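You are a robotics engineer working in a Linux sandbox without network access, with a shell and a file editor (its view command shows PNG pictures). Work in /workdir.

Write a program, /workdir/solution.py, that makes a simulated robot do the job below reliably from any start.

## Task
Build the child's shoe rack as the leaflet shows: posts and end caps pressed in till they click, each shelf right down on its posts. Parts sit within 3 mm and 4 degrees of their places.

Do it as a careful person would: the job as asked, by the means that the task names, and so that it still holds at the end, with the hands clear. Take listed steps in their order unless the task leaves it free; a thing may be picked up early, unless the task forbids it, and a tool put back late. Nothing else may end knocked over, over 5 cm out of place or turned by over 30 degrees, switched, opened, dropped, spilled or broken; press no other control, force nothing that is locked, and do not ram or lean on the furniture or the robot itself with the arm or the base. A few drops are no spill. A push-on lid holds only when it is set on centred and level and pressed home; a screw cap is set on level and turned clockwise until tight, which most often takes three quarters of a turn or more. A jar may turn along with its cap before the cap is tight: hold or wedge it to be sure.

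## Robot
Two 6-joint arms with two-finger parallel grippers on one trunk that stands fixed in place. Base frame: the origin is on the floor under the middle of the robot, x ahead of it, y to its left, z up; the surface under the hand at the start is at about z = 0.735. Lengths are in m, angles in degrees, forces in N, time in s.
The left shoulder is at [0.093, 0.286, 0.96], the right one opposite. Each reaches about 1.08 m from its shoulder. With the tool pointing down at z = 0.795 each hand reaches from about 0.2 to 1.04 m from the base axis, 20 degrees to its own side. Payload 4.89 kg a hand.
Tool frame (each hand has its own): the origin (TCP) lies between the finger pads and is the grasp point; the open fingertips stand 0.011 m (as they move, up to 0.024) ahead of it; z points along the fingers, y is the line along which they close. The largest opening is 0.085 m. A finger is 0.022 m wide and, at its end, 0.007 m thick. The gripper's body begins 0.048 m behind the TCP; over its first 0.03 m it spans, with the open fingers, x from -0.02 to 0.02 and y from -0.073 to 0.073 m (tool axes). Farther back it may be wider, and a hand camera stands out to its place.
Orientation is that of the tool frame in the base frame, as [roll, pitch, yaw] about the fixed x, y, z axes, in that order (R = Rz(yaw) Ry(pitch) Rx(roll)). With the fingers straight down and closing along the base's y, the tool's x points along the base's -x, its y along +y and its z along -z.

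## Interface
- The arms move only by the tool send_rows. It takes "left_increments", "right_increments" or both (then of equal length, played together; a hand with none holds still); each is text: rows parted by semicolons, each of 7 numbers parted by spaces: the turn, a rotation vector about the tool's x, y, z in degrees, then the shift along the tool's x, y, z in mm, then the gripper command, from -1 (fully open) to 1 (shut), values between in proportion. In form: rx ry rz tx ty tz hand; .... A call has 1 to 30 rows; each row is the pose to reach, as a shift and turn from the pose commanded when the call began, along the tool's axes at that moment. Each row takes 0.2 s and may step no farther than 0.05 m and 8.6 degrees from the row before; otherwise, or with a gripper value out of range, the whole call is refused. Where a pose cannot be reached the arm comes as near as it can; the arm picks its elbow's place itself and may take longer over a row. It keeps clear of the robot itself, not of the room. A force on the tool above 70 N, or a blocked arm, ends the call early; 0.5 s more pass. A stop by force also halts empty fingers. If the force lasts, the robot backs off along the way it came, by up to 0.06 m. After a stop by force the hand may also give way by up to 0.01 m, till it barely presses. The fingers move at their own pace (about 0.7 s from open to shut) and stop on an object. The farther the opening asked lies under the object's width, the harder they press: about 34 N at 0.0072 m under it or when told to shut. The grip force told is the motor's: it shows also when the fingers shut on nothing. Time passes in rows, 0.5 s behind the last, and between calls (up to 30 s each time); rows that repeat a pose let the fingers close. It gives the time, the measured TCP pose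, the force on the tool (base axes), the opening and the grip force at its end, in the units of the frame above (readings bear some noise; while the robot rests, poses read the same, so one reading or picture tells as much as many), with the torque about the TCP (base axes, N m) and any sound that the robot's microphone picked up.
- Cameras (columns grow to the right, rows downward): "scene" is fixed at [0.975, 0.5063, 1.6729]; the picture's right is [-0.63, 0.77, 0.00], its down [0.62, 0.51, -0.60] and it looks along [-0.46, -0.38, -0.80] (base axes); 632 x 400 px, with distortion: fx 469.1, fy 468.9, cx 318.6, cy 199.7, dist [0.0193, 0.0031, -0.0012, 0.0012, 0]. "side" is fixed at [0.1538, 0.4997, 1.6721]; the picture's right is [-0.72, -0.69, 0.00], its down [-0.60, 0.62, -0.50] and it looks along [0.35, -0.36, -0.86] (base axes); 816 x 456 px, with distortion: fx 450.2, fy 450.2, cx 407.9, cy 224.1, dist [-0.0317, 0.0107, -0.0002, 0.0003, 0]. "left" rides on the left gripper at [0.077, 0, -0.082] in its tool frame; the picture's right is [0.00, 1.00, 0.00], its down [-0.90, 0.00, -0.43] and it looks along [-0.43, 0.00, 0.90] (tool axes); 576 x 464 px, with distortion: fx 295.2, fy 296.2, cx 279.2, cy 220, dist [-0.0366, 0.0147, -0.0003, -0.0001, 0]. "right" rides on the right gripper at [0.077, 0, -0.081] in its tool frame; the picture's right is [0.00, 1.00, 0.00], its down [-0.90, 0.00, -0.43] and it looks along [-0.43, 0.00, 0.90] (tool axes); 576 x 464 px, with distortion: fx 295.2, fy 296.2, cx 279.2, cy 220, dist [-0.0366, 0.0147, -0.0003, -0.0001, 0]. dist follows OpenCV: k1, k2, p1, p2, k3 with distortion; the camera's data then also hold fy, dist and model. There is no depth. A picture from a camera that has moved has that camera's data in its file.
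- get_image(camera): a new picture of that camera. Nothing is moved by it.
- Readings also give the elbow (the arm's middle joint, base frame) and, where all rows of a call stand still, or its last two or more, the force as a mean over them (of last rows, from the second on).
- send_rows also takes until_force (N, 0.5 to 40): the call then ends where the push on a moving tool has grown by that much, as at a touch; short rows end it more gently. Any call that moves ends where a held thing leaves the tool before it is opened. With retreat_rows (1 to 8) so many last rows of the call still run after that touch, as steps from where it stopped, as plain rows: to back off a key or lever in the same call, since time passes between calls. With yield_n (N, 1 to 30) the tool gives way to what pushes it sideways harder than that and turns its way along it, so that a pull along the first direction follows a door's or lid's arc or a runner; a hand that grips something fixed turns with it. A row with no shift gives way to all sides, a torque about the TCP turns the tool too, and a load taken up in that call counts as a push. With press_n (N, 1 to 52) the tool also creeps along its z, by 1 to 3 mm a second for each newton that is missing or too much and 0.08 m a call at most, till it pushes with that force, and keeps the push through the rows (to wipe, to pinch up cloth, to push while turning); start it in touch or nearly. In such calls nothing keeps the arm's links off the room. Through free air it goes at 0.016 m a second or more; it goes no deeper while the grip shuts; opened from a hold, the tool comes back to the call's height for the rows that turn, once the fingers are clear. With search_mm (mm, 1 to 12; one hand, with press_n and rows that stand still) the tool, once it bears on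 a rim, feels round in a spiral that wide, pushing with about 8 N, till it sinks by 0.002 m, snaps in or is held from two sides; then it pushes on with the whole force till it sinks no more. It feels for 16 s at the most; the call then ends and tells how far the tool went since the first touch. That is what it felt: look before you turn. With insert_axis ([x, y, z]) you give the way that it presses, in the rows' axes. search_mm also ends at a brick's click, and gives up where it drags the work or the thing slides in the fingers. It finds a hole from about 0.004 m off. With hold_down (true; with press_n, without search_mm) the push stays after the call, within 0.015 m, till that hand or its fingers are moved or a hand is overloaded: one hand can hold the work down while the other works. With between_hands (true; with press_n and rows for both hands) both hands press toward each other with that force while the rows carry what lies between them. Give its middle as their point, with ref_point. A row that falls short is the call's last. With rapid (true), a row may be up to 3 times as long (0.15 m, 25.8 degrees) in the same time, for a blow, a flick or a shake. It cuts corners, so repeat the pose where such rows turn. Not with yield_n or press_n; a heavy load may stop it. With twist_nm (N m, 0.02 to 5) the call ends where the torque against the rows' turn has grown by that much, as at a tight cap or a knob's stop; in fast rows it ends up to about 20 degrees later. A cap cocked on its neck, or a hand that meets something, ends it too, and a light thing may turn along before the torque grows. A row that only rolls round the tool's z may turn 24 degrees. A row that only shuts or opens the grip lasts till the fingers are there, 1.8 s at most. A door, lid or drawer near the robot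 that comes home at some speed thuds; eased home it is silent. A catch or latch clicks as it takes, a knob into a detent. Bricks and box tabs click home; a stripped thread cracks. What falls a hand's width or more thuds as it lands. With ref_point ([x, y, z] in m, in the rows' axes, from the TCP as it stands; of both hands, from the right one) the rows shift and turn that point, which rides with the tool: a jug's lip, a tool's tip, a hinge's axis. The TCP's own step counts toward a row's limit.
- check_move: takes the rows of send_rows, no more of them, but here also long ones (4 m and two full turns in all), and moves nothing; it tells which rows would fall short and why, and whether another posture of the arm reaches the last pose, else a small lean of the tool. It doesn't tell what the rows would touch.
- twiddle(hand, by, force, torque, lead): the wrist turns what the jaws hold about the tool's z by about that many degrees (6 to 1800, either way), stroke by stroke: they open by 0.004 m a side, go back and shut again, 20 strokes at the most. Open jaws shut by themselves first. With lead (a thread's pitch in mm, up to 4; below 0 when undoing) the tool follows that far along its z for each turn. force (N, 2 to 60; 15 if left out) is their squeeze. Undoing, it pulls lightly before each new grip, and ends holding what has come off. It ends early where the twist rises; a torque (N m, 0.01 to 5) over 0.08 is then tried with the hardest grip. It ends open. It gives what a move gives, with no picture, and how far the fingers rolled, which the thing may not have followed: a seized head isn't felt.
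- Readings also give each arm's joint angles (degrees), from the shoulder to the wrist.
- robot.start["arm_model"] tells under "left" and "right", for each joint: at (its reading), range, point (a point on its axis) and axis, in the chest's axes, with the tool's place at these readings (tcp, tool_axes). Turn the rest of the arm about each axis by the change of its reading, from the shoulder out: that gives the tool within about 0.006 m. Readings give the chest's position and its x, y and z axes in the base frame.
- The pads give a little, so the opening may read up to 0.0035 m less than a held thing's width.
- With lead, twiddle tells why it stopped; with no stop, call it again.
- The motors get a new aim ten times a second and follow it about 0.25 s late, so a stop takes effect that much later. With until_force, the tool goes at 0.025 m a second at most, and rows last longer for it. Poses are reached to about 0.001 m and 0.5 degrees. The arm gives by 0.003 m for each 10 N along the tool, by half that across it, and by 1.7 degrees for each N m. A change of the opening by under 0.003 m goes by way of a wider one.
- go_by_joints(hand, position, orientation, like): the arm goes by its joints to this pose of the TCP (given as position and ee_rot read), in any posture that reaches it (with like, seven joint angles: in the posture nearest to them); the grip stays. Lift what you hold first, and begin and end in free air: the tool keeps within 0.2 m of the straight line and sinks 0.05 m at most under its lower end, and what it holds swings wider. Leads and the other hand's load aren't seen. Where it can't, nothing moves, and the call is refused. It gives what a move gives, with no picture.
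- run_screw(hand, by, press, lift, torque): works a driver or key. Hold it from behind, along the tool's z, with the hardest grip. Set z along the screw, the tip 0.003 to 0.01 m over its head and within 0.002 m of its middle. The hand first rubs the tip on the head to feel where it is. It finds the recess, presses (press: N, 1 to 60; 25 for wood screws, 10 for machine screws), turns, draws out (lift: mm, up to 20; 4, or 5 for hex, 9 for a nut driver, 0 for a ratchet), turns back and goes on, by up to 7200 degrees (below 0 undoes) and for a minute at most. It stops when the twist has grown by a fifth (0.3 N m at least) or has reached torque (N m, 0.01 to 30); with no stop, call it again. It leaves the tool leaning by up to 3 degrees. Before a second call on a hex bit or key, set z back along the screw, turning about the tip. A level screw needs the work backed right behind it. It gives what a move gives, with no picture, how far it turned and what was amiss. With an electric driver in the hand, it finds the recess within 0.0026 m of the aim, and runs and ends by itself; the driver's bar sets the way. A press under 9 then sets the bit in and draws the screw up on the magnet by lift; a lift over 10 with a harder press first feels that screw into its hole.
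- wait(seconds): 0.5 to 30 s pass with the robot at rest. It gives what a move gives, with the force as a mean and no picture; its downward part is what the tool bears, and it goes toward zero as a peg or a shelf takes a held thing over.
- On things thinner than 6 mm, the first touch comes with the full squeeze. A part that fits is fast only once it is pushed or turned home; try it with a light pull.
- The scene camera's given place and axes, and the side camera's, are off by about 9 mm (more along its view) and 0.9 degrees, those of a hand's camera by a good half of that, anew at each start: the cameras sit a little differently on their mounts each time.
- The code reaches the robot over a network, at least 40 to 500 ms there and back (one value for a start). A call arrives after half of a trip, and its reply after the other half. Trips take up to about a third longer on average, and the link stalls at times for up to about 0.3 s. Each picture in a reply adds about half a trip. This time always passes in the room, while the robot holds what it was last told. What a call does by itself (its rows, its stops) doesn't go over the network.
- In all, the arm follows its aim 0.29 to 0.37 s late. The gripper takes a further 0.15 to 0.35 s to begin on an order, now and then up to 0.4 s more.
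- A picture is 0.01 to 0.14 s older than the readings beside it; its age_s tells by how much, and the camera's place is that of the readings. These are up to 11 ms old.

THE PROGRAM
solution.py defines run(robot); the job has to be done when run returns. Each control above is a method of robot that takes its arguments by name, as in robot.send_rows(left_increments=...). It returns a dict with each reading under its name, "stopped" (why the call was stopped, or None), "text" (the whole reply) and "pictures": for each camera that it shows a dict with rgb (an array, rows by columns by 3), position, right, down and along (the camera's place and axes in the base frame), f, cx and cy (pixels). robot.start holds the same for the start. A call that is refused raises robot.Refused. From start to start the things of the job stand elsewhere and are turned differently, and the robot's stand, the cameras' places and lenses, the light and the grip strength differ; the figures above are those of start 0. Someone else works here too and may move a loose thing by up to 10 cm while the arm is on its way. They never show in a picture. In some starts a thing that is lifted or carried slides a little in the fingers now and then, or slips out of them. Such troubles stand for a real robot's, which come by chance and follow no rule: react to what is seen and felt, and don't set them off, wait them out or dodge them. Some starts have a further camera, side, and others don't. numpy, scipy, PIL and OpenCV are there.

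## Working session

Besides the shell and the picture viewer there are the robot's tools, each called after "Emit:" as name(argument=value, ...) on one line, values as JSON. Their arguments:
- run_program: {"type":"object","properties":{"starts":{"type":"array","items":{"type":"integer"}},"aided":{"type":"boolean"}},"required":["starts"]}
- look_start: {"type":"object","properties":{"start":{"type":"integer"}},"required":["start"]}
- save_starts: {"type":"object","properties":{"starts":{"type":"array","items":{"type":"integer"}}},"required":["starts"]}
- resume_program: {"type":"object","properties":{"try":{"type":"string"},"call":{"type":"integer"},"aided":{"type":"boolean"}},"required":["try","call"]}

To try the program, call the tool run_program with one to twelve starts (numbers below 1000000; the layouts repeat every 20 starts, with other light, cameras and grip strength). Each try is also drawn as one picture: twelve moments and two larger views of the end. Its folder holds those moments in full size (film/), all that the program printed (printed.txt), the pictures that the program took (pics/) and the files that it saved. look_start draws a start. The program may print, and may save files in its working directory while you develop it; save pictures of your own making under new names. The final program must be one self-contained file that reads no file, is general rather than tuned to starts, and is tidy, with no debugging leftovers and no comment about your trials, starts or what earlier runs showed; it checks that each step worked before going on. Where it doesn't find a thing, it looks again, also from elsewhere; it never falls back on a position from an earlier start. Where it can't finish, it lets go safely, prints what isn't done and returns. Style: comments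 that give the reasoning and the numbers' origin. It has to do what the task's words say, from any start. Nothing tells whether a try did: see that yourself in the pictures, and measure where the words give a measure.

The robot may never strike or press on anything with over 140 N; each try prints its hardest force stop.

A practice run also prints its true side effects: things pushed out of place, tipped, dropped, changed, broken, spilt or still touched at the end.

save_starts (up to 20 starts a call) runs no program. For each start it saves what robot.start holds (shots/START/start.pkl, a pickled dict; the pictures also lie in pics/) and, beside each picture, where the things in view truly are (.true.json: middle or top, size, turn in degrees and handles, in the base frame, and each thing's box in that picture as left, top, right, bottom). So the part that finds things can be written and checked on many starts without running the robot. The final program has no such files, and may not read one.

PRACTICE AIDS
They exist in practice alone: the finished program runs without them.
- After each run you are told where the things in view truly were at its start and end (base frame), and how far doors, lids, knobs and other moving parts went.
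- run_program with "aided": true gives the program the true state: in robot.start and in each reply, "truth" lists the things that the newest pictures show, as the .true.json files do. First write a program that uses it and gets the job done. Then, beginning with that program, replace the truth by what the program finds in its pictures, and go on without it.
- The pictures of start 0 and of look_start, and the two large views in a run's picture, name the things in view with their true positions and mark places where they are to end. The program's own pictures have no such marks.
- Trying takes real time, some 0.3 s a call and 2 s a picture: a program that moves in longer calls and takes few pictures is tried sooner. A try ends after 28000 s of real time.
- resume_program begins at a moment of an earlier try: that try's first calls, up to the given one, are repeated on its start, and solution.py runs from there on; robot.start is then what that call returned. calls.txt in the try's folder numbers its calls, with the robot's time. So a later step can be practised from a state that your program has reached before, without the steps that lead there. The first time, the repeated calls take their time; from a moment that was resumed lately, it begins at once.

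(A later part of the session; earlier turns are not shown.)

```bash
cd /workdir && sed -n 1,370p src/e_task.py
```

```text
# ------------------------------------------------------------------ the job

LOOK_WIDTH = 0.03             # nearly shut fingers hide the least of a picture
# Places (x, y) over the left half of the table to look from, for a first and a second round.
# The fingertips hide what lies ahead of the camera, so some are beyond the posts.
LOOKOUTS = [((0.06, 0.08), (0.16, 0.3), (-0.14, 0.3), (-0.14, 0.06)),
            ((-0.2, 0.18), (-0.02, 0.4), (0.22, 0.38), (0.2, 0.1))]
# Turns of the hand for close looks; the later ones look into the gap behind the rack.
SIDES = [down(*angles) for angles in ((0, 20, 22), (0, -5, 0), (0, 20, -22), (0, 40, 0), (0, 0, 30), (0, 0, -30),
                                      (90, 0, 0), (-90, 0, 0), (90, -20, 0), (-90, -20, 0), (90, 20, 0), (0, -20, 0))]
# How a held part may have moved since the last look, along and about the tool's axes.
# The flat pads centre it in y and hardly let it turn; it slides along z.
PLAY = {'post': (0.001, 0.001, 0.003, 0.3, 0.3, 0.001),
        'cap': (0.001, 0.001, 0.002, 0.1, 0.2, 0.001),
        'shelf': (0.002, 0.001, 0.004, 1, 1, 1)}
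LEVEL_SHELF = (0.01, 0.01, 0.001, 0.05, 0.05, 3)
ANY_WAY = (0.004, 0.004, 0.004, 3, 3, 3)
# A mouth takes in what is aimed within 0.002. After a miss the aim is measured anew and then
# varied, first along the tool's x: there the camera's slanting view is the least sure.
AIMS = [(0, 0), (0, 0), (0.0017, 0), (-0.0017, 0), (0, 0.0017), (0, -0.0017), (0.0034, 0), (-0.0034, 0)]
PATIENCE = 14                 # steps in a row, with no part fitted, before giving up


class Builder:
    """Knows where the parts lie and what has been built, and does the steps."""

    def __init__(self, robot):
        self.robot = robot
        self.arms = {1: Arm(robot, 'left'), -1: Arm(robot, 'right')}
        self.arm = self.arms[1]               # the one at work; the other waits aside
        # Until the kit has been seen, the table between the hands is the place to look at.
        self.layout = frame((*(self.arms[1].pose + self.arms[-1].pose)[:2, 3] / 2, TABLE))
        self.leaflet = frame()                # on the floor, out of the way, until it is measured from above
        self.rack = None                      # pose of the bottom shelf
        self.level = 0                        # index of the top shelf so far
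        self.fitted = set()                   # (level, corner) of the pegs that are home
        self.loose, self.blocks = [], []
        self.first_views = []                 # of the table before anything could fall
        self.mistakes = []                    # places where a peg seemed to be and was not
        self.setbacks = 0                     # steps since a part was last fitted

    # ---- what stands where

    def shelf_at(self, level):
        return Part(SHELVES[level], shifted(self.rack, UP * STOREY * level))

    def peg_at(self, level, corner):
        foot = apply(self.shelf_at(level).pose, CORNERS[corner] + UP * (RIM - DEPTH))
        return Part(PEGS[level], frame(foot))

    def empty_sockets(self):
        return [corner for corner in range(4) if (self.level, corner) not in self.fitted]

    def built(self):
        if self.rack is None:
            return []
        return [self.shelf_at(k) for k in range(self.level + 1)] + [self.peg_at(*key) for key in self.fitted]

    def spare(self, kind):
        return [part for part in self.loose if part.kind == kind]

    def missing(self, kind):
        """How many posts or caps are neither in the rack nor known to lie somewhere."""
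        return COUNT[kind] - sum(part.kind == kind for part in self.built() + self.loose)

    def room(self, without=None):
        parts = [part for part in self.built() + self.loose + self.blocks if part not in (without, self.arm.load)]
        return Room(self.layout, self.leaflet, parts, self.arms[-self.arm.side])

    def side_of(self, point):
        return 1 if apply(inv(self.layout), point)[1] > 0 else -1

    def on_table(self, points):
        """Whether a part can be there; a margin leaves out the bright strip along the table's edge."""
        local = apply(inv(self.layout), points)
        return (local[..., 0] > TABLE_EDGE + 0.025) & (abs(local[..., 1]) < WALL) & (from_leaflet(self.leaflet, points) > 0.003)

    # ---- getting about

    def travel(self, goal, width=None):
        """Take the working hand to goal by a clear way; False if there is none."""
        arm = self.arm
        corners = self.room().route(arm, goal, arm.opening if arm.load else max(width, arm.opening))
        if corners is None:
            return False
        if not arm.load:
            arm.width = width
        arm.move(*corners, stride=CARRY if arm.load else 0.04)
        if norm(arm.pose[:3, 3] - goal[:3, 3]) > 0.012:
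            raise Trouble('the hand was stopped on its way')
        return True

    def park(self):
        """Beside the board's end, above the finished rack, and short of the wall."""
        for x in (-0.1, -0.05, 0.0):
            if self.travel(frame(apply(self.layout, (x, 0.36 * self.arm.side, 0.45)), down()), LOOK_WIDTH):
                return

    def use(self, side):
        if side != self.arm.side:
            self.park()
            self.arm = self.arms[side]

    def look_at(self, point, distance, axes):
        """A view with point in its middle, or None if the hand cannot go there."""
        camera = axes @ self.arm.mount[:3]
        goal = frame(point - camera[:, 2] * distance - camera[:, 3], axes)
        return self.arm.look() if self.travel(goal, LOOK_WIDTH) else None

    def look_down_at(self, point, distance):
        """The camera leans 25 degrees, so at a pitch of 25 it looks straight down."""
        for farther, pitch in itertools.product((0, 0.1, 0.2), (25, 10, 0, -10, -20, 40)):
            view = self.look_at(point, distance + farther, down(0, pitch))
            if view:
                return view
        raise Trouble('there is no place to look from')

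    def look_round(self, point, distances, without=None):
        """Up to four views of a point from different sides, with nothing in the line of sight."""
        views, room = [], self.room(without)
        for axes in SIDES:
            for distance in distances:
                sight = point - np.arange(0.05, distance, 0.01)[:, None] * (axes @ self.arm.mount[:3, 2])
                view = len(views) < 4 and room.gap(sight) > 0.01 and self.look_at(point, distance, axes)
                if view:
                    views.append(view)
                    break
        if len(views) < 2:
            raise Trouble('there are not two places to look from')
        return views

    # ---- finding things

    def locate_shelf(self, views, shelf, free=range(4), least=0.5):
        """Measure a level shelf; if it isn't where it was, search round about."""
        pose, share = fit(views, marks(shelf, free), shelf.pose, LEVEL_SHELF)
        if share < 0.8:   # a fit one slat off still explains half of the outline
            guess = search_shelf(views[0], shelf.name, shelf.middle, (0.3, 0.3))
            other = fit(views, marks(shelf, free), guess, LEVEL_SHELF)
            if other[1] > share + 0.05:
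                pose, share = other
        if share < least:
            raise Trouble(f'the {shelf.name} shelf is not clearly seen')
        shelf.pose = levelled(pose)

    def locate_rack(self, views):
        top = self.shelf_at(self.level)
        self.locate_shelf(views, top, self.empty_sockets(), 0.4)
        self.rack = shifted(top.pose, -UP * STOREY * self.level)

    def find_shelves(self):
        """Find the three shelves on the board; the bottom one stays where it is."""
        for x, y in ((0, 0), (0, 0), (0, 0.2), (0, -0.2), (0.15, 0), (-0.12, 0)):
            view = self.look_down_at(apply(self.layout, (x, y, 0)), 0.58)
            middle = np.array([*view.place[:2], TABLE + BOARD + RIM])
            found = [fit([view], marks(Part(name, None)), search_shelf(view, name, middle),
                         (0.01, 0.01, 0.01, 0.05, 0.05, 3), reaches=(7, 5, 3, 2)) for name in SHELVES]
            poses = [frame((*pose[:2, 3], middle[2]), turn('z', heading(pose))) for pose, _ in found]
            if found[0][1] > 0.5:
                self.rack = poses[0]
                if not self.blocks:
                    self.layout = shifted(self.rack, -UP * (RIM + BOARD))
            if min(share for _, share in found) > 0.5:
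                self.loose = [Part(name, pose) for name, pose in zip(SHELVES[1:], poses[1:])]
                return
        raise Trouble('the three shelves were not found')

    def calibrate(self):
        """Measure how this hand's camera sits on its mount, and how high the shelves lie.

        It is off by some 5 mm and half a degree, and a socket needs 2 mm. Only the true
        mounting lets the shelves lie still between views with the hand turned and tipped.
        """
        arm = self.arm
        for _ in range(3):
            views = [self.look_at(apply(self.layout, (x, y * arm.side, 0.03)), 0.37, down(yaw, pitch))
                     for x, y, yaw, pitch in ((-0.03, 0.2, 0, 35), (0, 0.1, 60 * arm.side, 5), (0, 0, 0, -8),
                                              (0, 0, -60 * arm.side, 5), (0, 0, 0, 25))]
            views = [view for view in views if view]
            shelves = [self.shelf_at(0)] + self.spare('shelf')
            pairs = list(itertools.product(views, range(len(shelves))))

            def shelf_pose(x, k):
                return shelves[k].pose @ twist([*x[7 + 3 * k:9 + 3 * k], x[6], 0, 0, x[9 + 3 * k]])

            sights = [(view, pieces, cue, lambda x, view=view, k=k: inv(view.told @ twist(x[:6])) @ shelf_pose(x, k))
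                      for view, k in pairs for pieces, cue in marks(shelves[k])]
            spread = [0.005] * 3 + [0.01] * 3 + [0.01] + [0.01, 0.01, 0.03] * len(shelves)
            x, tally = track(sights, spread, (15, 11, 8, 5, 3, 2))
            hits, visible = tally[::2].T
            if len(views) >= 4 and np.all((hits > 0.5 * visible) | (visible < 150)):
                arm.camera_error = x[:6]
                for k, shelf in enumerate(shelves):
                    shelf.pose = shelf_pose(x, k)
                self.rack = shelves[0].pose
                self.layout[2, 3] = self.rack[2, 3] - RIM - BOARD
                return
            self.find_shelves()   # one of them has been moved meanwhile
        raise Trouble(f'the {arm.name} camera could not be calibrated')

    def find_loose_shelf(self, views, shelf):
        """Most likely it lies flat on the board, under where it was last seen."""
        shelf.pose = frame((*shelf.middle[:2], self.rack[2, 3]), turn('z', heading(shelf.pose)))
        views = sorted(views, key=lambda view: -np.sum((cue_of(view.rgb, shelf.name) > HUE[shelf.name][1]) > view.hidden))[:5]
        pose, share = fit(views, marks(shelf), shelf.pose, (0.01, 0.01, 0.002, 1, 1, 3))
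        if share < 0.7:
            guess = search_fallen_shelf(views, shelf.name, shelf.middle + UP * 0.06)
            pose, share = max((fit(views, marks(shelf), guess @ frame((0, slats * SLAT_PITCH, 0)), ANY_WAY, reaches=(5, 3, 2))
                               for slats in (0, 1, -1)), key=lambda found: found[1])
        if share < 0.4:
            raise Trouble(f'the {shelf.name} shelf is not to be found')
        shelf.pose = pose
        if not shelf.fallen:
            shelf.pose = levelled(pose)

    def spots(self, views, kind, floor):
        """Places at which the views agree on a post's dark top or a white cap, the clearest first.

        floor: the height over the table on or a little above which the peg rests.
        """
        lowest = floor + {'post': 0.132, 'cap': 0.012}[kind]
        places = []
        for _, place in sorted(find_spots(views, kind, apply(self.layout, UP * lowest), 0.056), key=lambda spot: -spot[0]):
            if self.on_table(place) and all(norm((place - other) * (1, 1, 0.3)) > 0.016 for other in places):
                places.append(place)
        return places[:30]

    def add_best(self, rated, least):
        """Take as many of these (rating, part) pairs as are missing; two pegs can't be in one place."""
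        def core(peg):
            return apply(peg.pose, np.linspace(UP * 0.008, UP * (LENGTH[peg.kind] - 0.008), 16))

        def doubted(pair):
            return pair[0] - 0.15 * sum(norm(pair[1].middle - place) < 0.02 for place in self.mistakes), pair[1]

        for rating, part in sorted(map(doubted, rated), key=lambda pair: -pair[0]):
            others = [core(other) for other in self.built() + self.loose if other.kind != 'shelf']
            if rating > least and self.missing(part.kind) and all(cdist(core(part), other).min() > 0.013 for other in others):
                self.loose.append(part)

    def standing_posts(self, views, floor):
        """(rating, post) pairs. A small top is sooner matched by chance than a long side, so it rates less."""
        looks, rated = [(POST_TOP, 'dark')], []
        for top in self.spots(views, 'post', floor):
            pose = frame(top - UP * LENGTH['post'])
            pose, share = fit(clearest(views, looks, pose), looks, pose, (0.003, 0.003, 0.003, 0.01, 0.01, 0.01), reaches=(3, 2))
            rated.append((share - 0.15, Part('post', frame(pose[:3, 3]))))
        return rated

    def rods(self, views):
        """A finder of fallen posts that is blind to those known to stand: seen aslant, they look fallen too."""
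        standing = [part for part in self.built() + self.loose if part.kind == 'post' and not part.fallen]
        return Rods(views, self.layout[2, 3], [apply(post.pose, SOLID['post'][0]) for post in standing])

    def fallen_posts(self, views, floor):
        """(rating, post) pairs. What looked like one before any could fall, such as the board's edge, is none."""
        now, before = self.rods(views), self.rods(self.first_views)
        return [(now.score(rod[None])[0] - max(before.score(rod[None])[0] - 0.1, 0),
                 Part('post', peg_pose('post', rod[:3], rod[3:] * np.copysign(1, rod[5]))))
                for rod in now.find(self.layout[2, 3] + floor + 0.025, self.on_table)]

    def cap_at(self, views, place, without=None):
        """(share seen, cap) for a white spot."""
        gap = self.room(without).gap
        pose, share = fit_cap(clearest(views, [(SOLID['cap'], 'white')], frame(place - UP * 0.02)), place, gap)
        pose = peg_pose('cap', Part('cap', pose).middle, pose[:3, 2])
        afloat = gap(apply(pose, CLOUD['cap']))
        return share, Part('cap', shifted(pose, -UP * afloat * (abs(afloat) < 0.007)))

    def find_pegs(self, views, floor):
        """Add the missing posts and caps that rest at about that height over the table."""
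        if self.missing('post'):
            standing = self.standing_posts(views, floor)
            self.add_best(standing, 0.7)
            if self.missing('post'):
                self.add_best(standing + (self.fallen_posts(views, floor) if self.first_views else []), 0.4)
        if self.missing('cap'):
            self.add_best([self.cap_at(views, place) for place in self.spots(views, 'cap', floor)], 0.58)

    def search(self):
        """Look over the table with both hands, and if need be over the rack, and find every part anew.

        Gives the views of the table.
        """
        views = []
        for lookouts in LOOKOUTS:
            for side in (self.arm.side, -self.arm.side):
                self.use(side)
                if not self.arm.camera_error.any():
                    self.calibrate()
                views += [self.look_down_at(apply(self.layout, (x, y * side, 0)), 0.52) for x, y in lookouts]
            self.loose = self.spare('shelf')
            self.locate_rack(sorted(views, key=lambda view: norm(view.place - self.rack[:3, 3]))[:3])
            for shelf in self.loose:
                self.find_loose_shelf(views, shelf)
            self.find_pegs(views, 0)
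            kind = PEGS[self.level]
            if self.level and self.missing(kind):
                above = self.shelf_at(self.level).middle + UP * LENGTH[kind]
                self.find_pegs(self.look_round(above, (0.28, 0.24)), STOREY * self.level + BOARD)
            if not any(map(self.missing, COUNT)):
                break
        return views

    def take_stock(self):
        """Find every part of the kit, and from the posts the blocks that they stand in."""
        self.arm = self.arms[-1]
        self.use(1)
        self.find_shelves()
        views = self.search()
        if self.missing('post'):
            raise Trouble('not all posts were found')
        feet = np.array(sorted((post.pose[:3, 3] for post in self.spare('post')), key=lambda foot: foot[1]))
        row = feet[-1] - feet[0]
        axes = turn('z', np.degrees(np.arctan2(-row[0], row[1])))
        self.blocks = [Part('block', frame(four.mean(0) - UP * BLOCK_FLOOR, axes)) for four in (feet[:4], feet[4:])]
        # Unlike the shelves, the blocks stay put: they tell best where the board is.
        self.layout = frame((*(feet.mean(0) - axes[:, 0] * BLOCKS_AHEAD)[:2], self.layout[2, 3]), axes)
        self.leaflet = search_leaflet(views, self.layout @ frame((LEAFLET_AHEAD, 0, 0)))
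        self.first_views = views

    def study(self, part):
        """Measure a fallen peg from close by and from several sides, for its height above all."""
        views = self.look_round(part.middle, (0.22, 0.32, 0.42), part)
        if part.kind == 'cap':
            share, cap = self.cap_at(views, part.middle + part.pose[:3, 2] * 0.003, part)
            part.pose = cap.pose
        else:
            rods = self.rods(views)
            rod = np.r_[part.middle, part.pose[:3, 2]]
            for view in views:
                rod = rods.refine(rod, view.place)
            share, part.pose = rods.score(rod[None])[0] + 0.15, peg_pose('post', rod[:3], rod[3:])
        if share < 0.5:
            self.mistakes.append(part.middle)
            raise Trouble(f'no {part.name} lies where one seemed to')

    def locate(self, view, part):
        """Measure a shelf or an upright peg from close by, wherever within 0.12 it now is."""
        if part.fallen:
            pose, share = fit([view], marks(part), part.pose, ANY_WAY, reaches=(4, 3))
            if share < 0.3:
                raise Trouble(f'the {part.name} is not where it was')
            part.pose = pose
            return
        if part.kind == 'shelf':
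            return self.locate_shelf([view], part)
        height = LENGTH['post'] if part.kind == 'post' else 0.023
        corner, size = window(apply(part.pose, UP * height), (0.14, 0.14))
        others = [other.middle for other in self.loose + self.built() if other is not part]
        guesses = [shifted(part.pose, spot - apply(part.pose, UP * height))
                   for _, spot in peaks(spot_scores(view, part.kind, corner, size), corner, 0.2, 0.02)]
        guesses = [guess for guess in guesses if norm(Part(part.kind, guess).middle - others, axis=1).min() > 0.015]
        for guess in sorted(guesses, key=lambda guess: moved(guess, part.pose, part.kind))[:3] + [part.pose]:
            pose, share = fit([view], marks(part)[:1], guess, (0.004, 0.004, 0.0005, 0.01, 0.01, 0.01))
            if share > 0.65:
                part.pose = frame(pose[:3, 3])
                return
        self.mistakes.append(part.middle)
        raise Trouble(f'the {part.name} is not where it was')

    def inspect(self, reach):
        """Look at the part in the fingers, which may have slid, and update grip.

        Gives the view, with what the part covers marked as hidden.
        """
        arm, part = self.arm, self.arm.load
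        view = arm.look()
```

```bash
cd /workdir && sed -n 370,700p src/e_task.py
```

```text
        view = arm.look()
        looks = [(SOLID['cap'], 'any')] if part.kind == 'cap' else marks(part)
        pose = likeliest([view], looks, [shifted(view.tool @ frame((0, aside / 1000, 0)) @ arm.grip, -UP * slide / 1000)
                                         for aside in range(-4, 5) for slide in range(-5, 17)])
        part.pose, share = fit([view], looks, pose, PLAY[part.kind], view.tool, (reach, reach, 2))
        if share < 0.35:
            arm.move(arm.pose)   # a new reading tells whether it has fallen out
            raise Trouble(f'the {part.name} lies badly in the fingers')
        arm.grip = inv(view.tool) @ part.pose
        view.cover(view.hidden, SOLID[part.kind], view.eye @ part.pose)
        view.hidden = cv2.dilate(view.hidden, np.ones((5, 5)))
        return view

    # ---- handling

    def free_places(self, part, hand=None):
        """Poses at which a part can be put down with room all round, the nearest first.

        A cap belongs on the board, where it shows against the wood; one that is held too
        far over to be stood up is laid on its side. A post must not topple off the table.
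        """
        if part.kind == 'shelf':
            places = [(x, y * side, BOARD + RIM) for side in (1, -1) for x in (-0.105, -0.09) for y in (0.303, 0.33)]
        else:
            places = [(x, y * side, BOARD) for side in (1, -1) for x in (-0.12, -0.06, 0) for y in (0.24, 0.3, 0.36)]
        if part.kind == 'post':
            places += [(x, y * side, 0) for side in (1, -1) for x in (0.16, 0.22) for y in (0.3, 0.36, 0.42)]
        room, free = self.room(part), []
        for place in apply(self.layout, places):
            pose = frame(place, self.layout[:3, :3])
            if part.kind == 'shelf':
                clear = room.gap(apply(pose, CLOUD['shelf']) + UP * 0.006) > 0.005
            else:
                clear = room.gap(place + UP * np.array([[0.045], [0.1]])) > 0.04
            free += [pose] * int(clear)
        free = sorted(free, key=lambda pose: norm(pose[:3, 3] - part.middle))[:6]
        if part.kind == 'cap' and hand is not None:
            level = np.cross(hand[:3, 1], UP) / norm(hand[:2, 1])
            free += [peg_pose('cap', pose[:3, 3] + UP * 0.0145, way * level) for pose in free[:3] for way in (1, -1)]
        return free

    def plan_grasp(self, part, seat):
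        """The handiest grasp that is clear of all else and can take the part to seat or a free place.

        Gives the hand's pose in the part's frame, its way back from there and the opening, or None.
        """
        arm, room, wide = self.arm, self.room(part), APPROACH_WIDTH[part.kind]
        choices, cloud = grasps(part, seat is None), CLOUD[part.kind][::7]
        tries = [(0.005, wide), (0.003, wide), (0.0005, wide)] if not part.fallen else [(0.0012, wide)]
        for margin, width in tries + [(0.0002, min(wide, WIDTH[part.kind] + 0.007))]:
            for pose, grasp in choices:
                hand = pose @ grasp
                if room.allows(arm, [hand], margin, width) is None:
                    continue
                for way in ways_back(Part(part.name, pose), hand):
                    entry = shifted(hand, way)
                    path = between(hand, entry, 0.015) + between(entry, shifted(entry, UP * 0.2), 0.03)
                    joints = room.allows(arm, path[:-2], margin, width)
                    if joints is None or (part.kind != 'shelf' and part.fallen and any(
                            room.gap(apply(step @ inv(grasp), cloud)) < 0.002 for step in path)):
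                        continue
                    if any(room.allows(arm, [end, shifted(end, UP * 0.06)], 0, wide, joints=joints) is not None
                           for place in (self.free_places(part, hand) if seat is None else [seat])
                           for end in carrying_poses(part.kind, pose, hand, place)):
                        part.pose = pose
                        return grasp, way, width
                    break
        return None

    def pick(self, part, seat, side):
        """Grasp a part, by choice with the hand on this side, once two looks have shown it in one place."""
        self.use(side)
        plan = self.plan_grasp(part, seat)
        if plan is None:
            self.use(-side)
            plan = self.plan_grasp(part, seat)
        arm = self.arm
        for _ in range(6):
            if plan is None:
                raise Trouble(f'there is no room to grasp the {part.name}')
            before, (grasp, way, width) = part.pose, plan
            if not self.travel(shifted(part.pose @ grasp, way), width):
                raise Trouble(f'there is no clear way to the {part.name}')
            studied = part.fallen and part.kind != 'shelf'   # one more view would tell nothing new
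            if not studied:
                self.locate(arm.look(), part)
            if moved(before, part.pose, part.kind) < 0.004:
                before = part.pose
                arm.settle(shifted(part.pose @ grasp, way * 0.04 / norm(way)), within=0.001)
                if not studied:
                    self.locate(arm.look(), part)
                if moved(before, part.pose, part.kind) < 0.002:
                    break
            plan = self.plan_grasp(part, seat)
        else:
            raise Trouble(f'the {part.name} does not lie still')
        hold = part.pose @ grasp
        arm.move(hold, stride=0.005, until_force=10)
        if arm.pose[2, 3] > hold[2, 3] + 0.003:
            raise Trouble(f'the fingers met something on their way to the {part.name}')
        arm.grip = centred(inv(arm.pose) @ part.pose, grasp, part.kind)
        arm.set_fingers(0)
        width = WIDTH['post' if part.kind == 'cap' and tilt(part.pose) > 135 else part.kind]   # by its stem
        if abs(arm.opening - width) > 0.003:
            raise Trouble(f'the fingers closed to {arm.opening:.3f} on the {part.name}')
        arm.load = part
        arm.move(shifted(arm.pose, way if studied else UP * STANDOFF), stride=CARRY)

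    def release(self):
        arm = self.arm
        kind, arm.load = arm.load.kind, None
        # The pads held it midway: as far as it seemed to lie aside, the camera sits aside.
        arm.camera_error[0] -= apply(arm.grip, UP * HOLD[kind][0])[1] * (kind == 'post')
        arm.set_fingers(APPROACH_WIDTH[kind])
        arm.rise(STANDOFF)

    def carrying_poses(self, seat):
        arm = self.arm
        return carrying_poses(arm.load.kind, arm.pose @ arm.grip, arm.pose, seat)

    def carry(self, seats, height, aside=0):
        """Take the load over the first seat that can be reached, and give that seat."""
        arm, room = self.arm, self.room()
        for seat in seats:
            for home in self.carrying_poses(seat):
                ahead = np.r_[-home[:2, 0], 0] / norm(home[:2, 0])
                if (room.allows(arm, [home], 0, APPROACH_WIDTH[arm.load.kind]) is not None
                        and self.travel(shifted(home, UP * height + ahead * aside))):
                    return seat
        raise Trouble(f'there is no clear way for the {arm.load.name}')

    def put_down(self):
        """Set the load down on a free place, till it touches, and let go."""
        arm, part = self.arm, self.arm.load
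        seat = self.carry(self.free_places(part, arm.pose), 0.04)
        arm.move(shifted(arm.pose, -UP * 0.055), stride=SLOW, until_force=4)
        part.pose = arm.pose @ arm.grip
        if not part.fallen:
            part.pose = frame((*part.pose[:2, 3], seat[2, 3]), seat[:3, :3])
        self.release()

    def push(self, home, forces):
        """Lower the hand toward the height home, and give how far above it the hand ends.

        A chamfer can stop a push that would go on, so it is repeated while it gains way.
        The fingers hold about 23 N along a post; the forces stay below that.
        """
        arm = self.arm
        arm.sounds = ''
        for count, force in enumerate(forces):
            before = arm.pose[2, 3]
            arm.move(shifted(arm.pose, UP * (home - 0.012 - before)), stride=SLOW, until_force=force)
            short = arm.pose[2, 3] - home
            if self.clicked() or (count and not 0.001 < short < DEPTH / 2 and before - arm.pose[2, 3] < 0.001):
                break
        return short

    def clicked(self):
        return 'snap' in self.arm.sounds or 'click' in self.arm.sounds

    def insert(self, seat_now):
        """Bring the load over its seat (a function of the rack's pose) and push it in."""
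        arm, part = self.arm, self.arm.load
        for aim in AIMS:
            # A peg waits 0.02 beyond its socket, so as not to hide it from the camera.
            self.carry([seat_now()], DEPTH + 0.028, 0.02 * (part.kind != 'shelf'))
            self.locate_rack([self.inspect(3)])
            offset = turn('z', heading(arm.pose)) @ (*aim, 0)
            for _ in range(3):
                leading = apply(arm.grip, CORNERS if part.kind == 'shelf' else [UP * 0])
                home = shifted(self.carrying_poses(seat_now())[0], offset)
                arm.settle(shifted(home, UP * (DEPTH + 0.004)), leading, 0.001 if part.kind == 'shelf' else 0.0006)
                before = arm.grip
                self.inspect(2)   # a wider search could take the socket's rim for the post's foot
                if moved(before, arm.grip, part.kind) < 0.002:
                    break
            if abs(self.push(self.carrying_poses(seat_now())[0][2, 3], (10, 13, 16, 19))) < DEPTH / 3 or self.clicked():
                part.pose = seat_now()
                return self.release()
            arm.rise(0.025)
        raise Trouble(f'the {part.name} does not go in')

    def press(self, point, force):
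        """Press with the shut fingertips on point; gives how far above it they stop."""
        arm = self.arm
        tip = frame(point + UP * 0.0244, down())
        if not self.travel(shifted(tip, UP * 0.025), 0):
            self.use(-arm.side)
            arm = self.arm
            if not self.travel(shifted(tip, UP * 0.025), 0):
                raise Trouble('there is no room to press')
        arm.settle(shifted(tip, UP * 0.018), within=0.0015)
        arm.sounds = ''
        for _ in range(2):
            arm.move(shifted(arm.pose, -UP * 0.03), stride=SLOW, until_force=force)
            if self.clicked():
                break
        short = arm.pose[2, 3] - tip[2, 3]
        arm.rise(0.03)
        return short

    # ---- the steps

    def stand_up(self, part):
        """Set a fallen peg upright on a free place, from where it is taken like any other."""
        self.use(self.side_of(part.middle))
        self.study(part)
        if part.fallen:
            self.pick(part, None, self.arm.side)
            self.put_down()

    def in_block(self, part):
        return any(np.all(abs(apply(inv(block.pose), part.pose[:3, 3])) < (0.006, 0.1, 0.01)) for block in self.blocks)

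    def fit_peg(self, pegs):
        """Put one of these posts or caps into an empty socket and see that it is home."""
        def effort(part, corner):
            """Posts that stand free go first; then the working hand's side, far before near."""
            socket = self.peg_at(self.level, corner)
            side = self.side_of(socket.middle)
            return (moved(part.pose, socket.pose, part.kind) > 0.02, self.in_block(part),
                    part.kind == 'post' and self.side_of(part.middle) != side, side != self.arm.side, corner,
                    abs(part.middle[1] - socket.middle[1] - 0.08 * side))

        part, corner = min(itertools.product(pegs, self.empty_sockets()), key=lambda pair: effort(*pair))
        socket = self.peg_at(self.level, corner)
        self.arm.sounds = ''
        off = part.middle - socket.middle
        if norm(off[:2]) > 0.004 or off[2] > DEPTH / 2:   # else it has fallen right into the socket
            self.pick(part, socket.pose, self.side_of(socket.middle + part.middle - self.layout[:3, 3]))
            self.insert(lambda: self.peg_at(self.level, corner).pose)
        if not self.clicked():   # it is in, and a push from above can be harder than the grip allows
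            short = self.press(np.r_[part.middle[:2], socket.pose[2, 3] + LENGTH[part.kind]], 30)
            if not self.clicked() and abs(short) > 0.0025:
                raise Trouble(f'a {part.name} stands {short * 1000:.0f} mm proud and has not clicked')
        self.loose.remove(part)
        self.fitted.add((self.level, corner))

    def fit_shelf(self, part):
        """Put the next shelf on the four posts and see that it is right down."""
        off = apply(inv(self.shelf_at(self.level + 1).pose), apply(part.pose, CORNERS))
        if np.any(abs(abs(off) - abs(CORNERS[0])) > (0.004, 0.004, DEPTH * 0.7)):   # else it has fallen into place
            self.use(self.side_of(part.middle))
            if part.fallen or self.plan_grasp(part, self.shelf_at(self.level + 1).pose) is None:
                self.pick(part, None, self.arm.side)
                return self.put_down()
            view = self.look_down_at(self.shelf_at(self.level + 1).middle, 0.26)
            self.locate_rack([view])
            # The shelf must meet the posts' tops, which may stand a little off their feet.
            tops = [(lathe([(0.0078, DEPTH - RIM)], corner)) for corner in CORNERS]
            seat = self.shelf_at(self.level + 1).pose
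            pose, share = fit([view], [(tops, 'dark')], seat, (0.002, 0.002, 0.0003, 0.01, 0.01, 0.5), reaches=(4, 2))
            offset = inv(seat) @ pose if share > 0.5 else np.eye(4)
            self.locate(self.look_down_at(part.middle, 0.3), part)
            self.pick(part, seat, self.arm.side)
            self.insert(lambda: self.shelf_at(self.level + 1).pose @ offset)
        for _ in range(4):
            seat = self.shelf_at(self.level + 1)
            part.pose, share = fit([self.look_down_at(seat.middle, 0.22)], marks(seat), part.pose, (0.003, 0.003, 0.005, 2, 2, 1))
            corners = apply(part.pose, CORNERS)
            if share < 0.6:
                break
            if corners[:, 2].max() - seat.middle[2] < 0.0025:
                self.loose.remove(part)
                self.level += 1
                return
            self.press(corners[corners[:, 2].argmax()] + UP * RIM, 25)
        raise Trouble(f'the {part.name} shelf is not right down on its posts')

    def step(self):
        """Do the next thing that the leaflet asks for, or what that needs first."""
        kind = PEGS[self.level]
        pegs = self.spare(kind)
        fallen = [peg for peg in pegs if peg.fallen]
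        standing = [peg for peg in pegs if not peg.fallen]
        if fallen and (self.setbacks < 3 or not standing):   # one that is hard to get at may wait its turn
            self.stand_up(fallen[self.setbacks % len(fallen)])
        elif not self.empty_sockets():
            self.fit_shelf(next(part for part in self.loose if part.name == SHELVES[self.level + 1]))
        elif standing:
            self.fit_peg(standing)
        else:
            raise Trouble(f'a {kind} is nowhere to be seen')

    def attempt(self, action, *arguments, **named):
        """Do something and tell whether it went well. A fit that finds nothing may raise ValueError."""
        try:
            action(*arguments, **named)
        except (Trouble, self.robot.Refused, ValueError) as trouble:
            print(f'Trouble: {trouble}.')
            return False
        return True

    def stand_clear(self):
        """Put down or let go what the working hand holds, and rise above all that may have fallen."""
        arm = self.arm
        if arm.load and not self.attempt(self.put_down) and arm.load:
            # With no free place to go to, it is lowered where it is till it rests on something.
            self.attempt(arm.move, shifted(arm.pose, -UP * 0.35), stride=0.005, until_force=4)
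        arm.load = None
        if arm.width == 0:
            self.attempt(arm.set_fingers, min(arm.opening + 0.012, OPEN))
        for arm in self.arms.values():   # the leaflet and the rack are 0.35 high at most
            if arm.pose[2, 3] < TABLE + 0.39:
                self.attempt(arm.rise, TABLE + 0.4 - arm.pose[2, 3], 0.04)

    def to_do(self):
        """Names of the parts that are not yet fitted."""
        pegs = [PEGS[level] for level in range(3) for corner in range(4) if (level, corner) not in self.fitted]
        return [f'{name} shelf' for name in SHELVES[self.level + 1:]] + pegs

    def build(self):
        """Work through the leaflet; after any trouble, look at everything anew."""
        sure = False
        while self.to_do() and self.setbacks < PATIENCE:
            before = self.to_do()
            if not sure:
                self.stand_clear()
                sure = self.attempt(self.search if self.blocks else self.take_stock)
            sure = sure and self.attempt(self.step)
            self.setbacks = self.setbacks + 1 if self.to_do() == before else 0
        self.stand_clear()
        self.attempt(self.park)


def run(robot):
    builder = Builder(robot)
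    builder.build()
    print('Not fitted: ' + ', '.join(builder.to_do()) if builder.to_do() else 'The shoe rack is built.')
```

```bash
cd /workdir && cat src/z_dev.py src/z_slip.py; cat tmp/t22.py tmp/t23.py tmp/t24.py tmp/fake.py tmp/h.py tmp/lg.sh tmp/ed.py tmp/r
```

```text
# ---- development hooks (not part of the final program)
import pickle, time, traceback, builtins
LOG = open('log.txt', 'w'); DEV = dict(t=0, n=0, pic=-1, truth=None, arm=None)
np.set_printoptions(linewidth=220, suppress=True, precision=1)
def log(*a): builtins.print('%6.1f #%d' % (DEV['t'], DEV['n']), *a, file=LOG, flush=True)
class Spy:
    def __init__(s, r): s.r = r; s.start = r.start; s.Refused = r.Refused
    def __getattr__(s, name):
        def f(**kw):
            r = getattr(s.r, name)(**kw); DEV['n'] += 1; DEV['t'] = r.get('time_s', DEV['t'])
            if r.get('truth'): DEV['truth'] = r['truth']
            if name == 'check_move': log('   check', r['text'][:300])
            elif r.get('stopped') or r.get('heard'):
                h = 'left' if 'left_increments' in kw else 'right'
                log('   ', h[0], (np.array(r.get(h + '_position', [0])) * 1e3), r.get(h + '_force'), r.get(h + '_opening'), kw.get('until_force'), (r.get('stopped') or '')[:14 if 'until_force' in kw else 160], r.get('heard') or '')
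            if name == 'get_image':
                a = DEV['b'].arms[1 if kw['camera'] == 'left' else -1]; DEV['pic'] += 1; p = dict(r['pictures'][kw['camera']])
                p['rgb'] = cv2.imencode('.webp', p['rgb'], [cv2.IMWRITE_WEBP_QUALITY, 101])[1] if False else None
                pickle.dump(dict(pic=p, mount=a.mount, error=a.camera_error, opening=a.opening, truth=r.get('truth'), n=DEV['n'], hand=a.name), open('v%03d.pkl' % DEV['pic'], 'wb'))
            return r
        return f
def versus(part):
    if not DEV['truth'] or part is None: return ''
    L = [t for t in DEV['truth'] if {'post': 'steel'}.get(part.name, part.name) in t['name']]
    if not L: return ''
    t = min(L, key=lambda t: norm(part.middle - t['centre'])); return 'vs truth %s tilt %d' % ((part.middle - t['centre']) * 1e3, t['tilt'])
def say(p): return '%s %s yaw %.1f tilt %.1f %s' % (p.name, p.middle * 1e3, heading(p.pose), tilt(p.pose), versus(p))
_fit = fit
def fit(*a, **k):
    r = _fit(*a, **k); DEV['share'] = r[1]; return r
_track = track
def track(s, spread, reaches):
    r = _track(s, spread, reaches)
    if len(spread) > 6: log('cal', r[0][:3] * 1e3, np.degrees(r[0][3:6]) * 10, 'z %.1f' % (r[0][6] * 1e3), [(round(h / v, 2)) for h, v in r[1][::2].tolist() if v >= 150])
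    return r
def wrap(cls, name, before=None, after=None):
    if not hasattr(cls, name): return
    f = getattr(cls, name)
    def g(self, *a, **k):
        s = before(self, *a) if before else None; t = time.process_time()
        try: r = f(self, *a, **k)
        except Trouble as e:
            if not hasattr(e, 'told'): e.told = 1; log('!! %s: %s (pic %d, share %.2f)' % (name, e, DEV['pic'], DEV.get('share', 0))); DEV.setdefault('notes', []).append('%d:%s' % (DEV['n'], e))
            raise
        if after: after(self, s, r, *a)
        return r
    setattr(cls, name, g)
def save(b, tag):
    log('==', tag, 'level', b.level, len(b.fitted))
    pickle.dump(dump(b), open('s%03d.pkl' % DEV['n'], 'wb'))
def plain(v):
    if isinstance(v, Part): return ('PART', v.name, v.pose)
    return [plain(x) for x in v] if isinstance(v, list) else v
def unplain(v):
    if isinstance(v, tuple) and len(v) and isinstance(v[0], str) and v[0] == 'PART': return Part(v[1], v[2])
    return [unplain(x) for x in v] if isinstance(v, list) else v
def dump(b): return ({k: plain(v) for k, v in b.__dict__.items() if k not in ('robot', 'arms', 'arm', 'first_views')}, b.arm.side, {s: {k: plain(v) for k, v in a.__dict__.items() if k != 'robot'} for s, a in b.arms.items()})
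_init = Builder.__init__
def init(self, robot): DEV['b'] = self; _init(self, robot)
Builder.__init__ = init
for n in ('fit_peg', 'fit_shelf', 'stand_up', 'search'): wrap(Builder, n, lambda b, *a, n=n: save(b, n))
wrap(Builder, 'search', lambda b: time.process_time(), lambda b, s, r, *a: log('  found p%d cpu %.0f missing' % (DEV['pic'], time.process_time() - s), b.missing('post'), b.missing('cap'), *['\n      ' + say(p) for p in b.loose if p.fallen or (b.blocks and p.kind == 'post' and not b.in_block(p)) or p.middle[2] > .85]))
wrap(Builder, 'locate', after=lambda b, s, r, v, p: log('  locate p%d %.2f' % (DEV['pic'], DEV['share']), say(p)))
wrap(Builder, 'locate_rack', lambda b, v: b.rack, lambda b, s, r, v: log('  rack p%d %.2f d' % (DEV['pic'], DEV['share']), (b.rack - s)[:3, 3] * 1e3, say(b.shelf_at(b.level))))
wrap(Builder, 'inspect', lambda b: b.arm.grip, lambda b, s, r: log('  held p%d %.2f d' % (DEV['pic'], DEV['share']), (b.arm.grip - s)[:3, 3] * 1e3, say(b.arm.load), 'SLID' * int(abs(b.arm.grip - s)[2, 3] > .002)))
wrap(Builder, 'plan_grasp', lambda *a: time.process_time(), lambda b, s, r, p, *a: log('  grasp', b.arm.name, r is not None and '%s slant %d at %s way %s w %d' % (Rotation.from_matrix((p.pose @ r[0])[:3, :3] @ np.diag([-1., 1, -1])).as_euler('xyz', degrees=True), round(180 - tilt(r[0])), r[0][:3, 3] * 1e3, r[1] * 1e3, r[2] * 1e3), 'cpu %.1f' % (time.process_time() - s)))
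wrap(Builder, 'take_stock', after=lambda b, s, r: log('  leaflet', (inv(b.layout) @ b.leaflet)[:2, 3] * 1e3, round(heading(b.leaflet), 1)))
wrap(Builder, 'study', after=lambda b, s, r, p: log('  study p%d' % DEV['pic'], say(p)))
wrap(Builder, 'put_down', lambda b: b.arm.load, lambda b, s, r: log('  put down', say(s)))
wrap(Builder, 'push', after=lambda b, s, r, *a: log('  push short %.1f' % (r * 1e3), b.arm.sounds, 'MISS' * int(r > DEPTH / 3)))
wrap(Builder, 'press', after=lambda b, s, r, *a: log('  PRESS short %.1f' % (r * 1e3), b.arm.sounds))
wrap(Arm, 'settle', lambda a, *r: DEV['n'], lambda a, s, r, goal, pts=((0, 0, 0),), *x: log('  settle', DEV['n'] - s, 'miss %.1f' % (norm((apply(goal, pts) - apply(a.pose, pts))[:, :2], axis=1).max() * 1e3)))
for n in ('pick', 'insert', 'travel', 'calibrate', 'find_shelves', 'step', 'take_stock'): wrap(Builder, n)
wrap(Arm, 'read')
def print(*a):
    import sys
    e = sys.exc_info()[1]
    if e is not None and not isinstance(e, Trouble): log('!! Error', traceback.format_exc()); builtins.print(*a)
    if not a[0].startswith('Trouble'): builtins.print(*a)
_run = run
def run(robot):
    t = time.process_time()
    try: _run(Spy(robot))
    except Exception: log(traceback.format_exc()); builtins.print(traceback.format_exc()[-400:])
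    log('end cpu %.0f' % (time.process_time() - t)); builtins.print(*[n[:44] for n in DEV.get('notes', [])[:12]], sep='; ')
# forced slips for practice
_move = Arm.move; _pick = Builder.pick
SL = dict(left=None, rng=None, count={})
CHANCE = dict(post=.3, cap=.45, shelf=.4); MOST = dict(post=2, cap=2, shelf=1)
def pick(self, part, seat, side):
    SL['left'] = None; _pick(self, part, seat, side)
    if SL['rng'] is None: SL['rng'] = np.random.default_rng(int(self.rack[0, 3] * 1e7))
    key = part.name; r = SL['rng']
    if seat is not None and r.random() < CHANCE[part.kind] and SL['count'].get(key, 0) < MOST[part.kind]:
        d = seat[:3, 3] - (self.arm.pose @ self.arm.grip)[:3, 3]; SL['count'][key] = SL['count'].get(key, 0) + 1
        SL['left'] = r.uniform(0.1, 1) * (norm(d[:2]) + abs(d[2] + .044) + .03)
Builder.pick = pick
def move(self, *goals, stride=0.04, **guard):
    if self.load and SL['left'] is not None:
        poses = [p for a, b in zip((self.pose, *goals), goals) for p in between(a, b, .005)]
        way = np.cumsum(norm(np.diff([self.pose[:3, 3]] + [p[:3, 3] for p in poses], axis=0), axis=1))
        if way[-1] > SL['left'] or guard:
            if not guard:
                k = np.searchsorted(way, SL['left']); done = [g for g in goals if any(np.allclose(g, p) for p in poses[:k])]
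                _move(self, *done, poses[k], stride=stride)
            SL['left'] = None; part = self.load; self.load = None; self.width = self.opening + .008; _move(self, self.pose); self.width = 0; _move(self, self.pose)
            log('FORCED', part.name, apply(inv(DEV['b'].layout), (self.pose @ self.grip)[:3, 3]) * 1e3); DEV.setdefault('notes', []).append('%d:F-%s' % (DEV['n'], part.name))
            self.load = part if self.opening > .012 else None
            e = Trouble('forced'); e.told = 1; raise e
        SL['left'] -= way[-1]
    return _move(self, *goals, stride=stride, **guard)
Arm.move = move
from fake import *
import re
def prep(run,s):
    b=restore('runs/%s/%s.pkl'%(run,s)); b.setbacks=0
    k1=int(re.search(r'found p(\d+)',open('runs/%s/log.txt'%run).read())[1])
    ks=[k for k in range(1,k1+1) if pickle.load(open('runs/%s/v%03d.pkl'%(run,k),'rb'))['error'].any()]
    b.first_views=[vload('runs/%s/v%03d.pkl'%(run,i)) for i in ks]
    b.leaflet=search_leaflet(b.first_views,b.layout@frame((LEAFLET_AHEAD,0,0))); print('leaflet',(inv(b.layout)@b.leaflet)[:2,3],heading(b.leaflet))
    return b
if sys.argv[0].endswith('t22.py'):
    prep('019_start13','s%s'%sorted(glob.glob('runs/019_start13/s[0-9]*'))[2][-7:-4])
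    for run,s,mid,yaw,til in (('020_start4','s159',(.7432,-.169,.750),134.3,84),('020_start14','s302',(.738,.056,.7445),92,90)):
        b=prep(run,s); b.loose=[p for p in b.loose if not p.fallen]
        p=Part('post',peg_pose('post',np.array(mid),turn('yz',[til,yaw])[:,2])); b.loose.append(p)
        print('ends from leaflet',from_leaflet(b.leaflet,apply(p.pose,[UP*0,UP*.14])))
        for side in (1,-1):
            b.use(side); t=time.time(); g=b.plan_grasp(p,None)
            print(side,g is not None and (g[:3,3]*1e3,180-tilt(g),180-tilt(p.pose@g)),time.time()-t)
        for side in (1,-1):
            b.use(side); b.arm.look=lambda: b.arm.pose; 
            b.look_at=(lambda point,d,axes,f=Builder.look_at: (lambda r: None if r is None else (d,np.round(axes@b.arm.mount[:3,2],2)))(f(b,point,d,axes)))
            try: print(b.look_round(p.middle,(.22,.32,.42),p))
            except Trouble as e: print(e)
sys.argv=['x']; exec(open('tmp/t22.py').read())
import collections
b=prep('020_start14','s302'); b.loose=[p for p in b.loose if not p.fallen]
p=Part('post',peg_pose('post',np.array((.738,.056,.7445)),turn('yz',[90,92])[:,2])); b.loose.append(p)
print(apply(inv(b.layout),p.middle), b.fitted)
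for side in (1,-1):
  b.use(side); R=b.room(p); arm=b.arm; C=collections.Counter(); best=[]
  for pose,g in grasps(p,True):
    hand=pose@g; F=finger_balls(.036); gf=R.gap(apply(hand,F[:,:3]),F[:,3]); gh=R.gap(apply(hand,HAND_BALLS[:,:3]),HAND_BALLS[:,3])
    way=[shifted(hand,UP*h) for h in (0,.015,.03,.05,.08,.12,.16,.2)]
    gw=min(R.gap(apply(w,np.vstack([F,HAND_BALLS])[:,:3]),np.vstack([F,HAND_BALLS])[:,3]) for w in way)
    if gf<0: C['fingers']+=1
    elif gh<0: C['hand']+=1
    elif gw<0: C['way']+=1
    else:
        q=arm.solve(hand,arm.joints)
        if q is None: C['ik']+=1; continue
        B=arm.body_balls(hand,q); gb=np.array([R.gap(x[None,:3],x[3]) for x in B]); C['body' if gb.min()<0 else 'ok']+=1
        best.append((gb.min(),gb.argmin(),hand[:3,2],hand[:3,0],g[:3,3],q))
  print(C); [print(x) for x in sorted(best,key=lambda x:-x[0])[:3]]
sys.argv=['x']; exec(open('tmp/t22.py').read())
# map of graspability for lying posts
b=prep('020_start14','s302'); b.loose=[p for p in b.loose if not p.fallen]
rng=np.random.default_rng(0)
def test(x,y,yaw):
    z=.0095+BOARD*on_board(np.array([x,y]))
    p=Part('post',peg_pose('post',apply(b.layout,(x,y,z)),turn('yz',[90,yaw])[:,2]))
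    if b.room().gap(apply(p.pose,CLOUD['post'])+UP*.003)<.002: return print(x,y,yaw,'impossible')
    b.loose.append(p); t=time.time()
    for side in (b.side_of(p.middle),-b.side_of(p.middle)):
        b.use(side); g=b.plan_grasp(p,None)
        if g: break
    print(x,y,yaw,g is not None and (g[0][:3,3]*1e3,round(180-tilt(g[0])),round(180-tilt(p.pose@g[0])),g[1]*1e3,g[2]),round(time.time()-t,1)); b.loose.remove(p)
for a in ((.133,.008,91),(.145,0,91),(.16,0,95),(.17,-.05,99),(.15,.2,60),(.135,-.3,90),(.0,-.15,0),(-.0,.145,0),(.1125,.3,90),(-.125,0,90)): test(*a)
from h import *
class Fake:
    class Refused(Exception): pass
    def __init__(s,k):
        s.start=pickle.load(open(f'/workdir/shots/{k}/start.pkl','rb')); s.r=dict(s.start); s.A={h:Arm(s,h) for h in('left','right')}
    def send_rows(s,**kw):
        h='left' if 'left_increments' in kw else 'right'; a=s.A[h]; T0=a.pose
        for row in kw[h+'_increments'].split(';'):
            v=np.array(row.split(),float); a.pose=T0@twist([*v[3:6]/1e3,*np.radians(v[:3])]); q=a.solve(a.pose,a.joints)
            if q is None: print('unreachable',a.pose[:3,3])
            else: a.joints=q
        s.r.update({h+'_position':a.pose[:3,3],h+'_ee_rot':Rotation.from_matrix(a.pose[:3,:3]).as_euler('xyz',degrees=True),h+'_joint angles':a.joints,h+'_opening':(1-v[6])/2*.085,'stopped':None}); return s.r
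def why(b,pose,w=.03):
    R=b.room(); a=b.arm; q=a.solve(pose,a.joints); print(pose[:3,3],'q',q)
    if q is not None: print(np.array([R.gap(x[None,:3],x[3]) for x in a.body_balls(pose,q)]))
def unplain(v):
    if isinstance(v, tuple) and len(v) and isinstance(v[0], str) and v[0] == 'PART': return Part(v[1], v[2])
    return [unplain(x) for x in v] if isinstance(v, list) else v
def restore(f,k=0):
    F=Fake(k); b=Builder(F); d,side,A=pickle.load(open(f,'rb')); b.__dict__.update({k:unplain(v) for k,v in d.items()}); b.arm=b.arms[side]
    for s,a in A.items():
        b.arms[s].__dict__.update({k:unplain(v) for k,v in a.items()}); F.A[a['name']].__dict__.update({k:unplain(v) for k,v in a.items()})
    for a in list(b.arms.values())+list(F.A.values()): a.tool_in_model=inv(a.links(a.joints)[-1])@a.pose
    return b
import sys,time,pickle,glob; sys.path[:0]=['/workdir','/workdir/tmp']
from core import *; from mont import mont
np.set_printoptions(linewidth=200,suppress=True,precision=2)
C=pickle.load(open('/workdir/tmp/cals.pkl','rb'))
def load(f,cal=True):
    p,T,r=pickle.load(open(f,'rb')); h='left' if '_left_' in f else 'right'
    tool=frame(r[h+'_position'],turn('xyz',r[h+'_ee_rot']))
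    v=View(p,inv(tool)@camera_pose(p),C[f.rsplit('/',1)[0],h] if cal else np.zeros(6),r[h+'_opening']); v.truth=T; v.f=f; v.h=h; return v
def tpose(t): return frame(t['centre'],turn('z',(t['yaw']+180)%180-90))
import os,json
from PIL import Image
def vload(f):
    """new-format dev view: runs/X/vNNN.pkl"""
    d=pickle.load(open(f,'rb')); p=d['pic']; r=os.path.dirname(f)
    if p['rgb'] is None:
        L=sorted(glob.glob(r+'/pics/*.png'),key=lambda g:int(os.path.basename(g).split('_')[0])); L=[g for g in L if not os.path.basename(g).startswith('000')]
        g=L[int(os.path.basename(f)[1:-4])]; assert d['hand'] in g,(g,len(L)); p['rgb']=np.array(Image.open(g).convert('RGB'))
    else: p['rgb']=cv2.imdecode(p['rgb'],1)
    v=View(p,d['mount'],d['error'],d['opening']); v.truth=d['truth']; v.f=f; v.h=d['hand']; return v
def draw(v,parts=(),col=(0,255,0),s=1):
    im=cv2.resize(np.clip(v.rgb,0,255).astype(np.uint8),None,fx=s,fy=s,interpolation=cv2.INTER_CUBIC)
    for p in parts:
        pts,_=outline(v,SOLID[p.kind],v.eye@p.pose,3)
        for u,w in v.pixels(apply(v.eye@p.pose,pts)):
            x,y=int((u+.5)*s),int((w+.5)*s)
            if 0<=y<im.shape[0] and 0<=x<im.shape[1]: im[y,x]=col
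    return im
def grid(ims,cols,f='/workdir/tmp/a.png'):
    h=max(i.shape[0] for i in ims); w=max(i.shape[1] for i in ims); rows=-(-len(ims)//cols); G=np.zeros((rows*h,cols*w,3),np.uint8)
    for k,i in enumerate(ims): G[k//cols*h:k//cols*h+i.shape[0],k%cols*w:k%cols*w+i.shape[1]]=i if i.ndim==3 else i[...,None]
    Image.fromarray(G).save(f)
#!/bin/bash
# short digest of a log
grep -E "FORCED|!!|found|study|put down|PRESS|MISS|== stand|^      |Error|end cpu|grasp.*False" "$@" | cut -c1-135
def sub(f,a,b,n=1):
    f='/workdir/src/'+{'a':'a_parts','b':'b_vision','c':'c_motion','d':'d_grasps','e':'e_task','z':'z_dev','s':'z_slip'}[f]+'.py'
    s=open(f).read(); assert s.count(a)>=1,(f,a); assert n==0 or s.count(a)==n,(f,a,s.count(a)); open(f,'w').write(s.replace(a,b))
#!/bin/bash
cd /workdir; python3 -c "
import sys; sys.path.insert(0,'/workdir/tmp'); sys.argv=sys.argv[1:]; exec(open(sys.argv[0]).read())" "$@"
```

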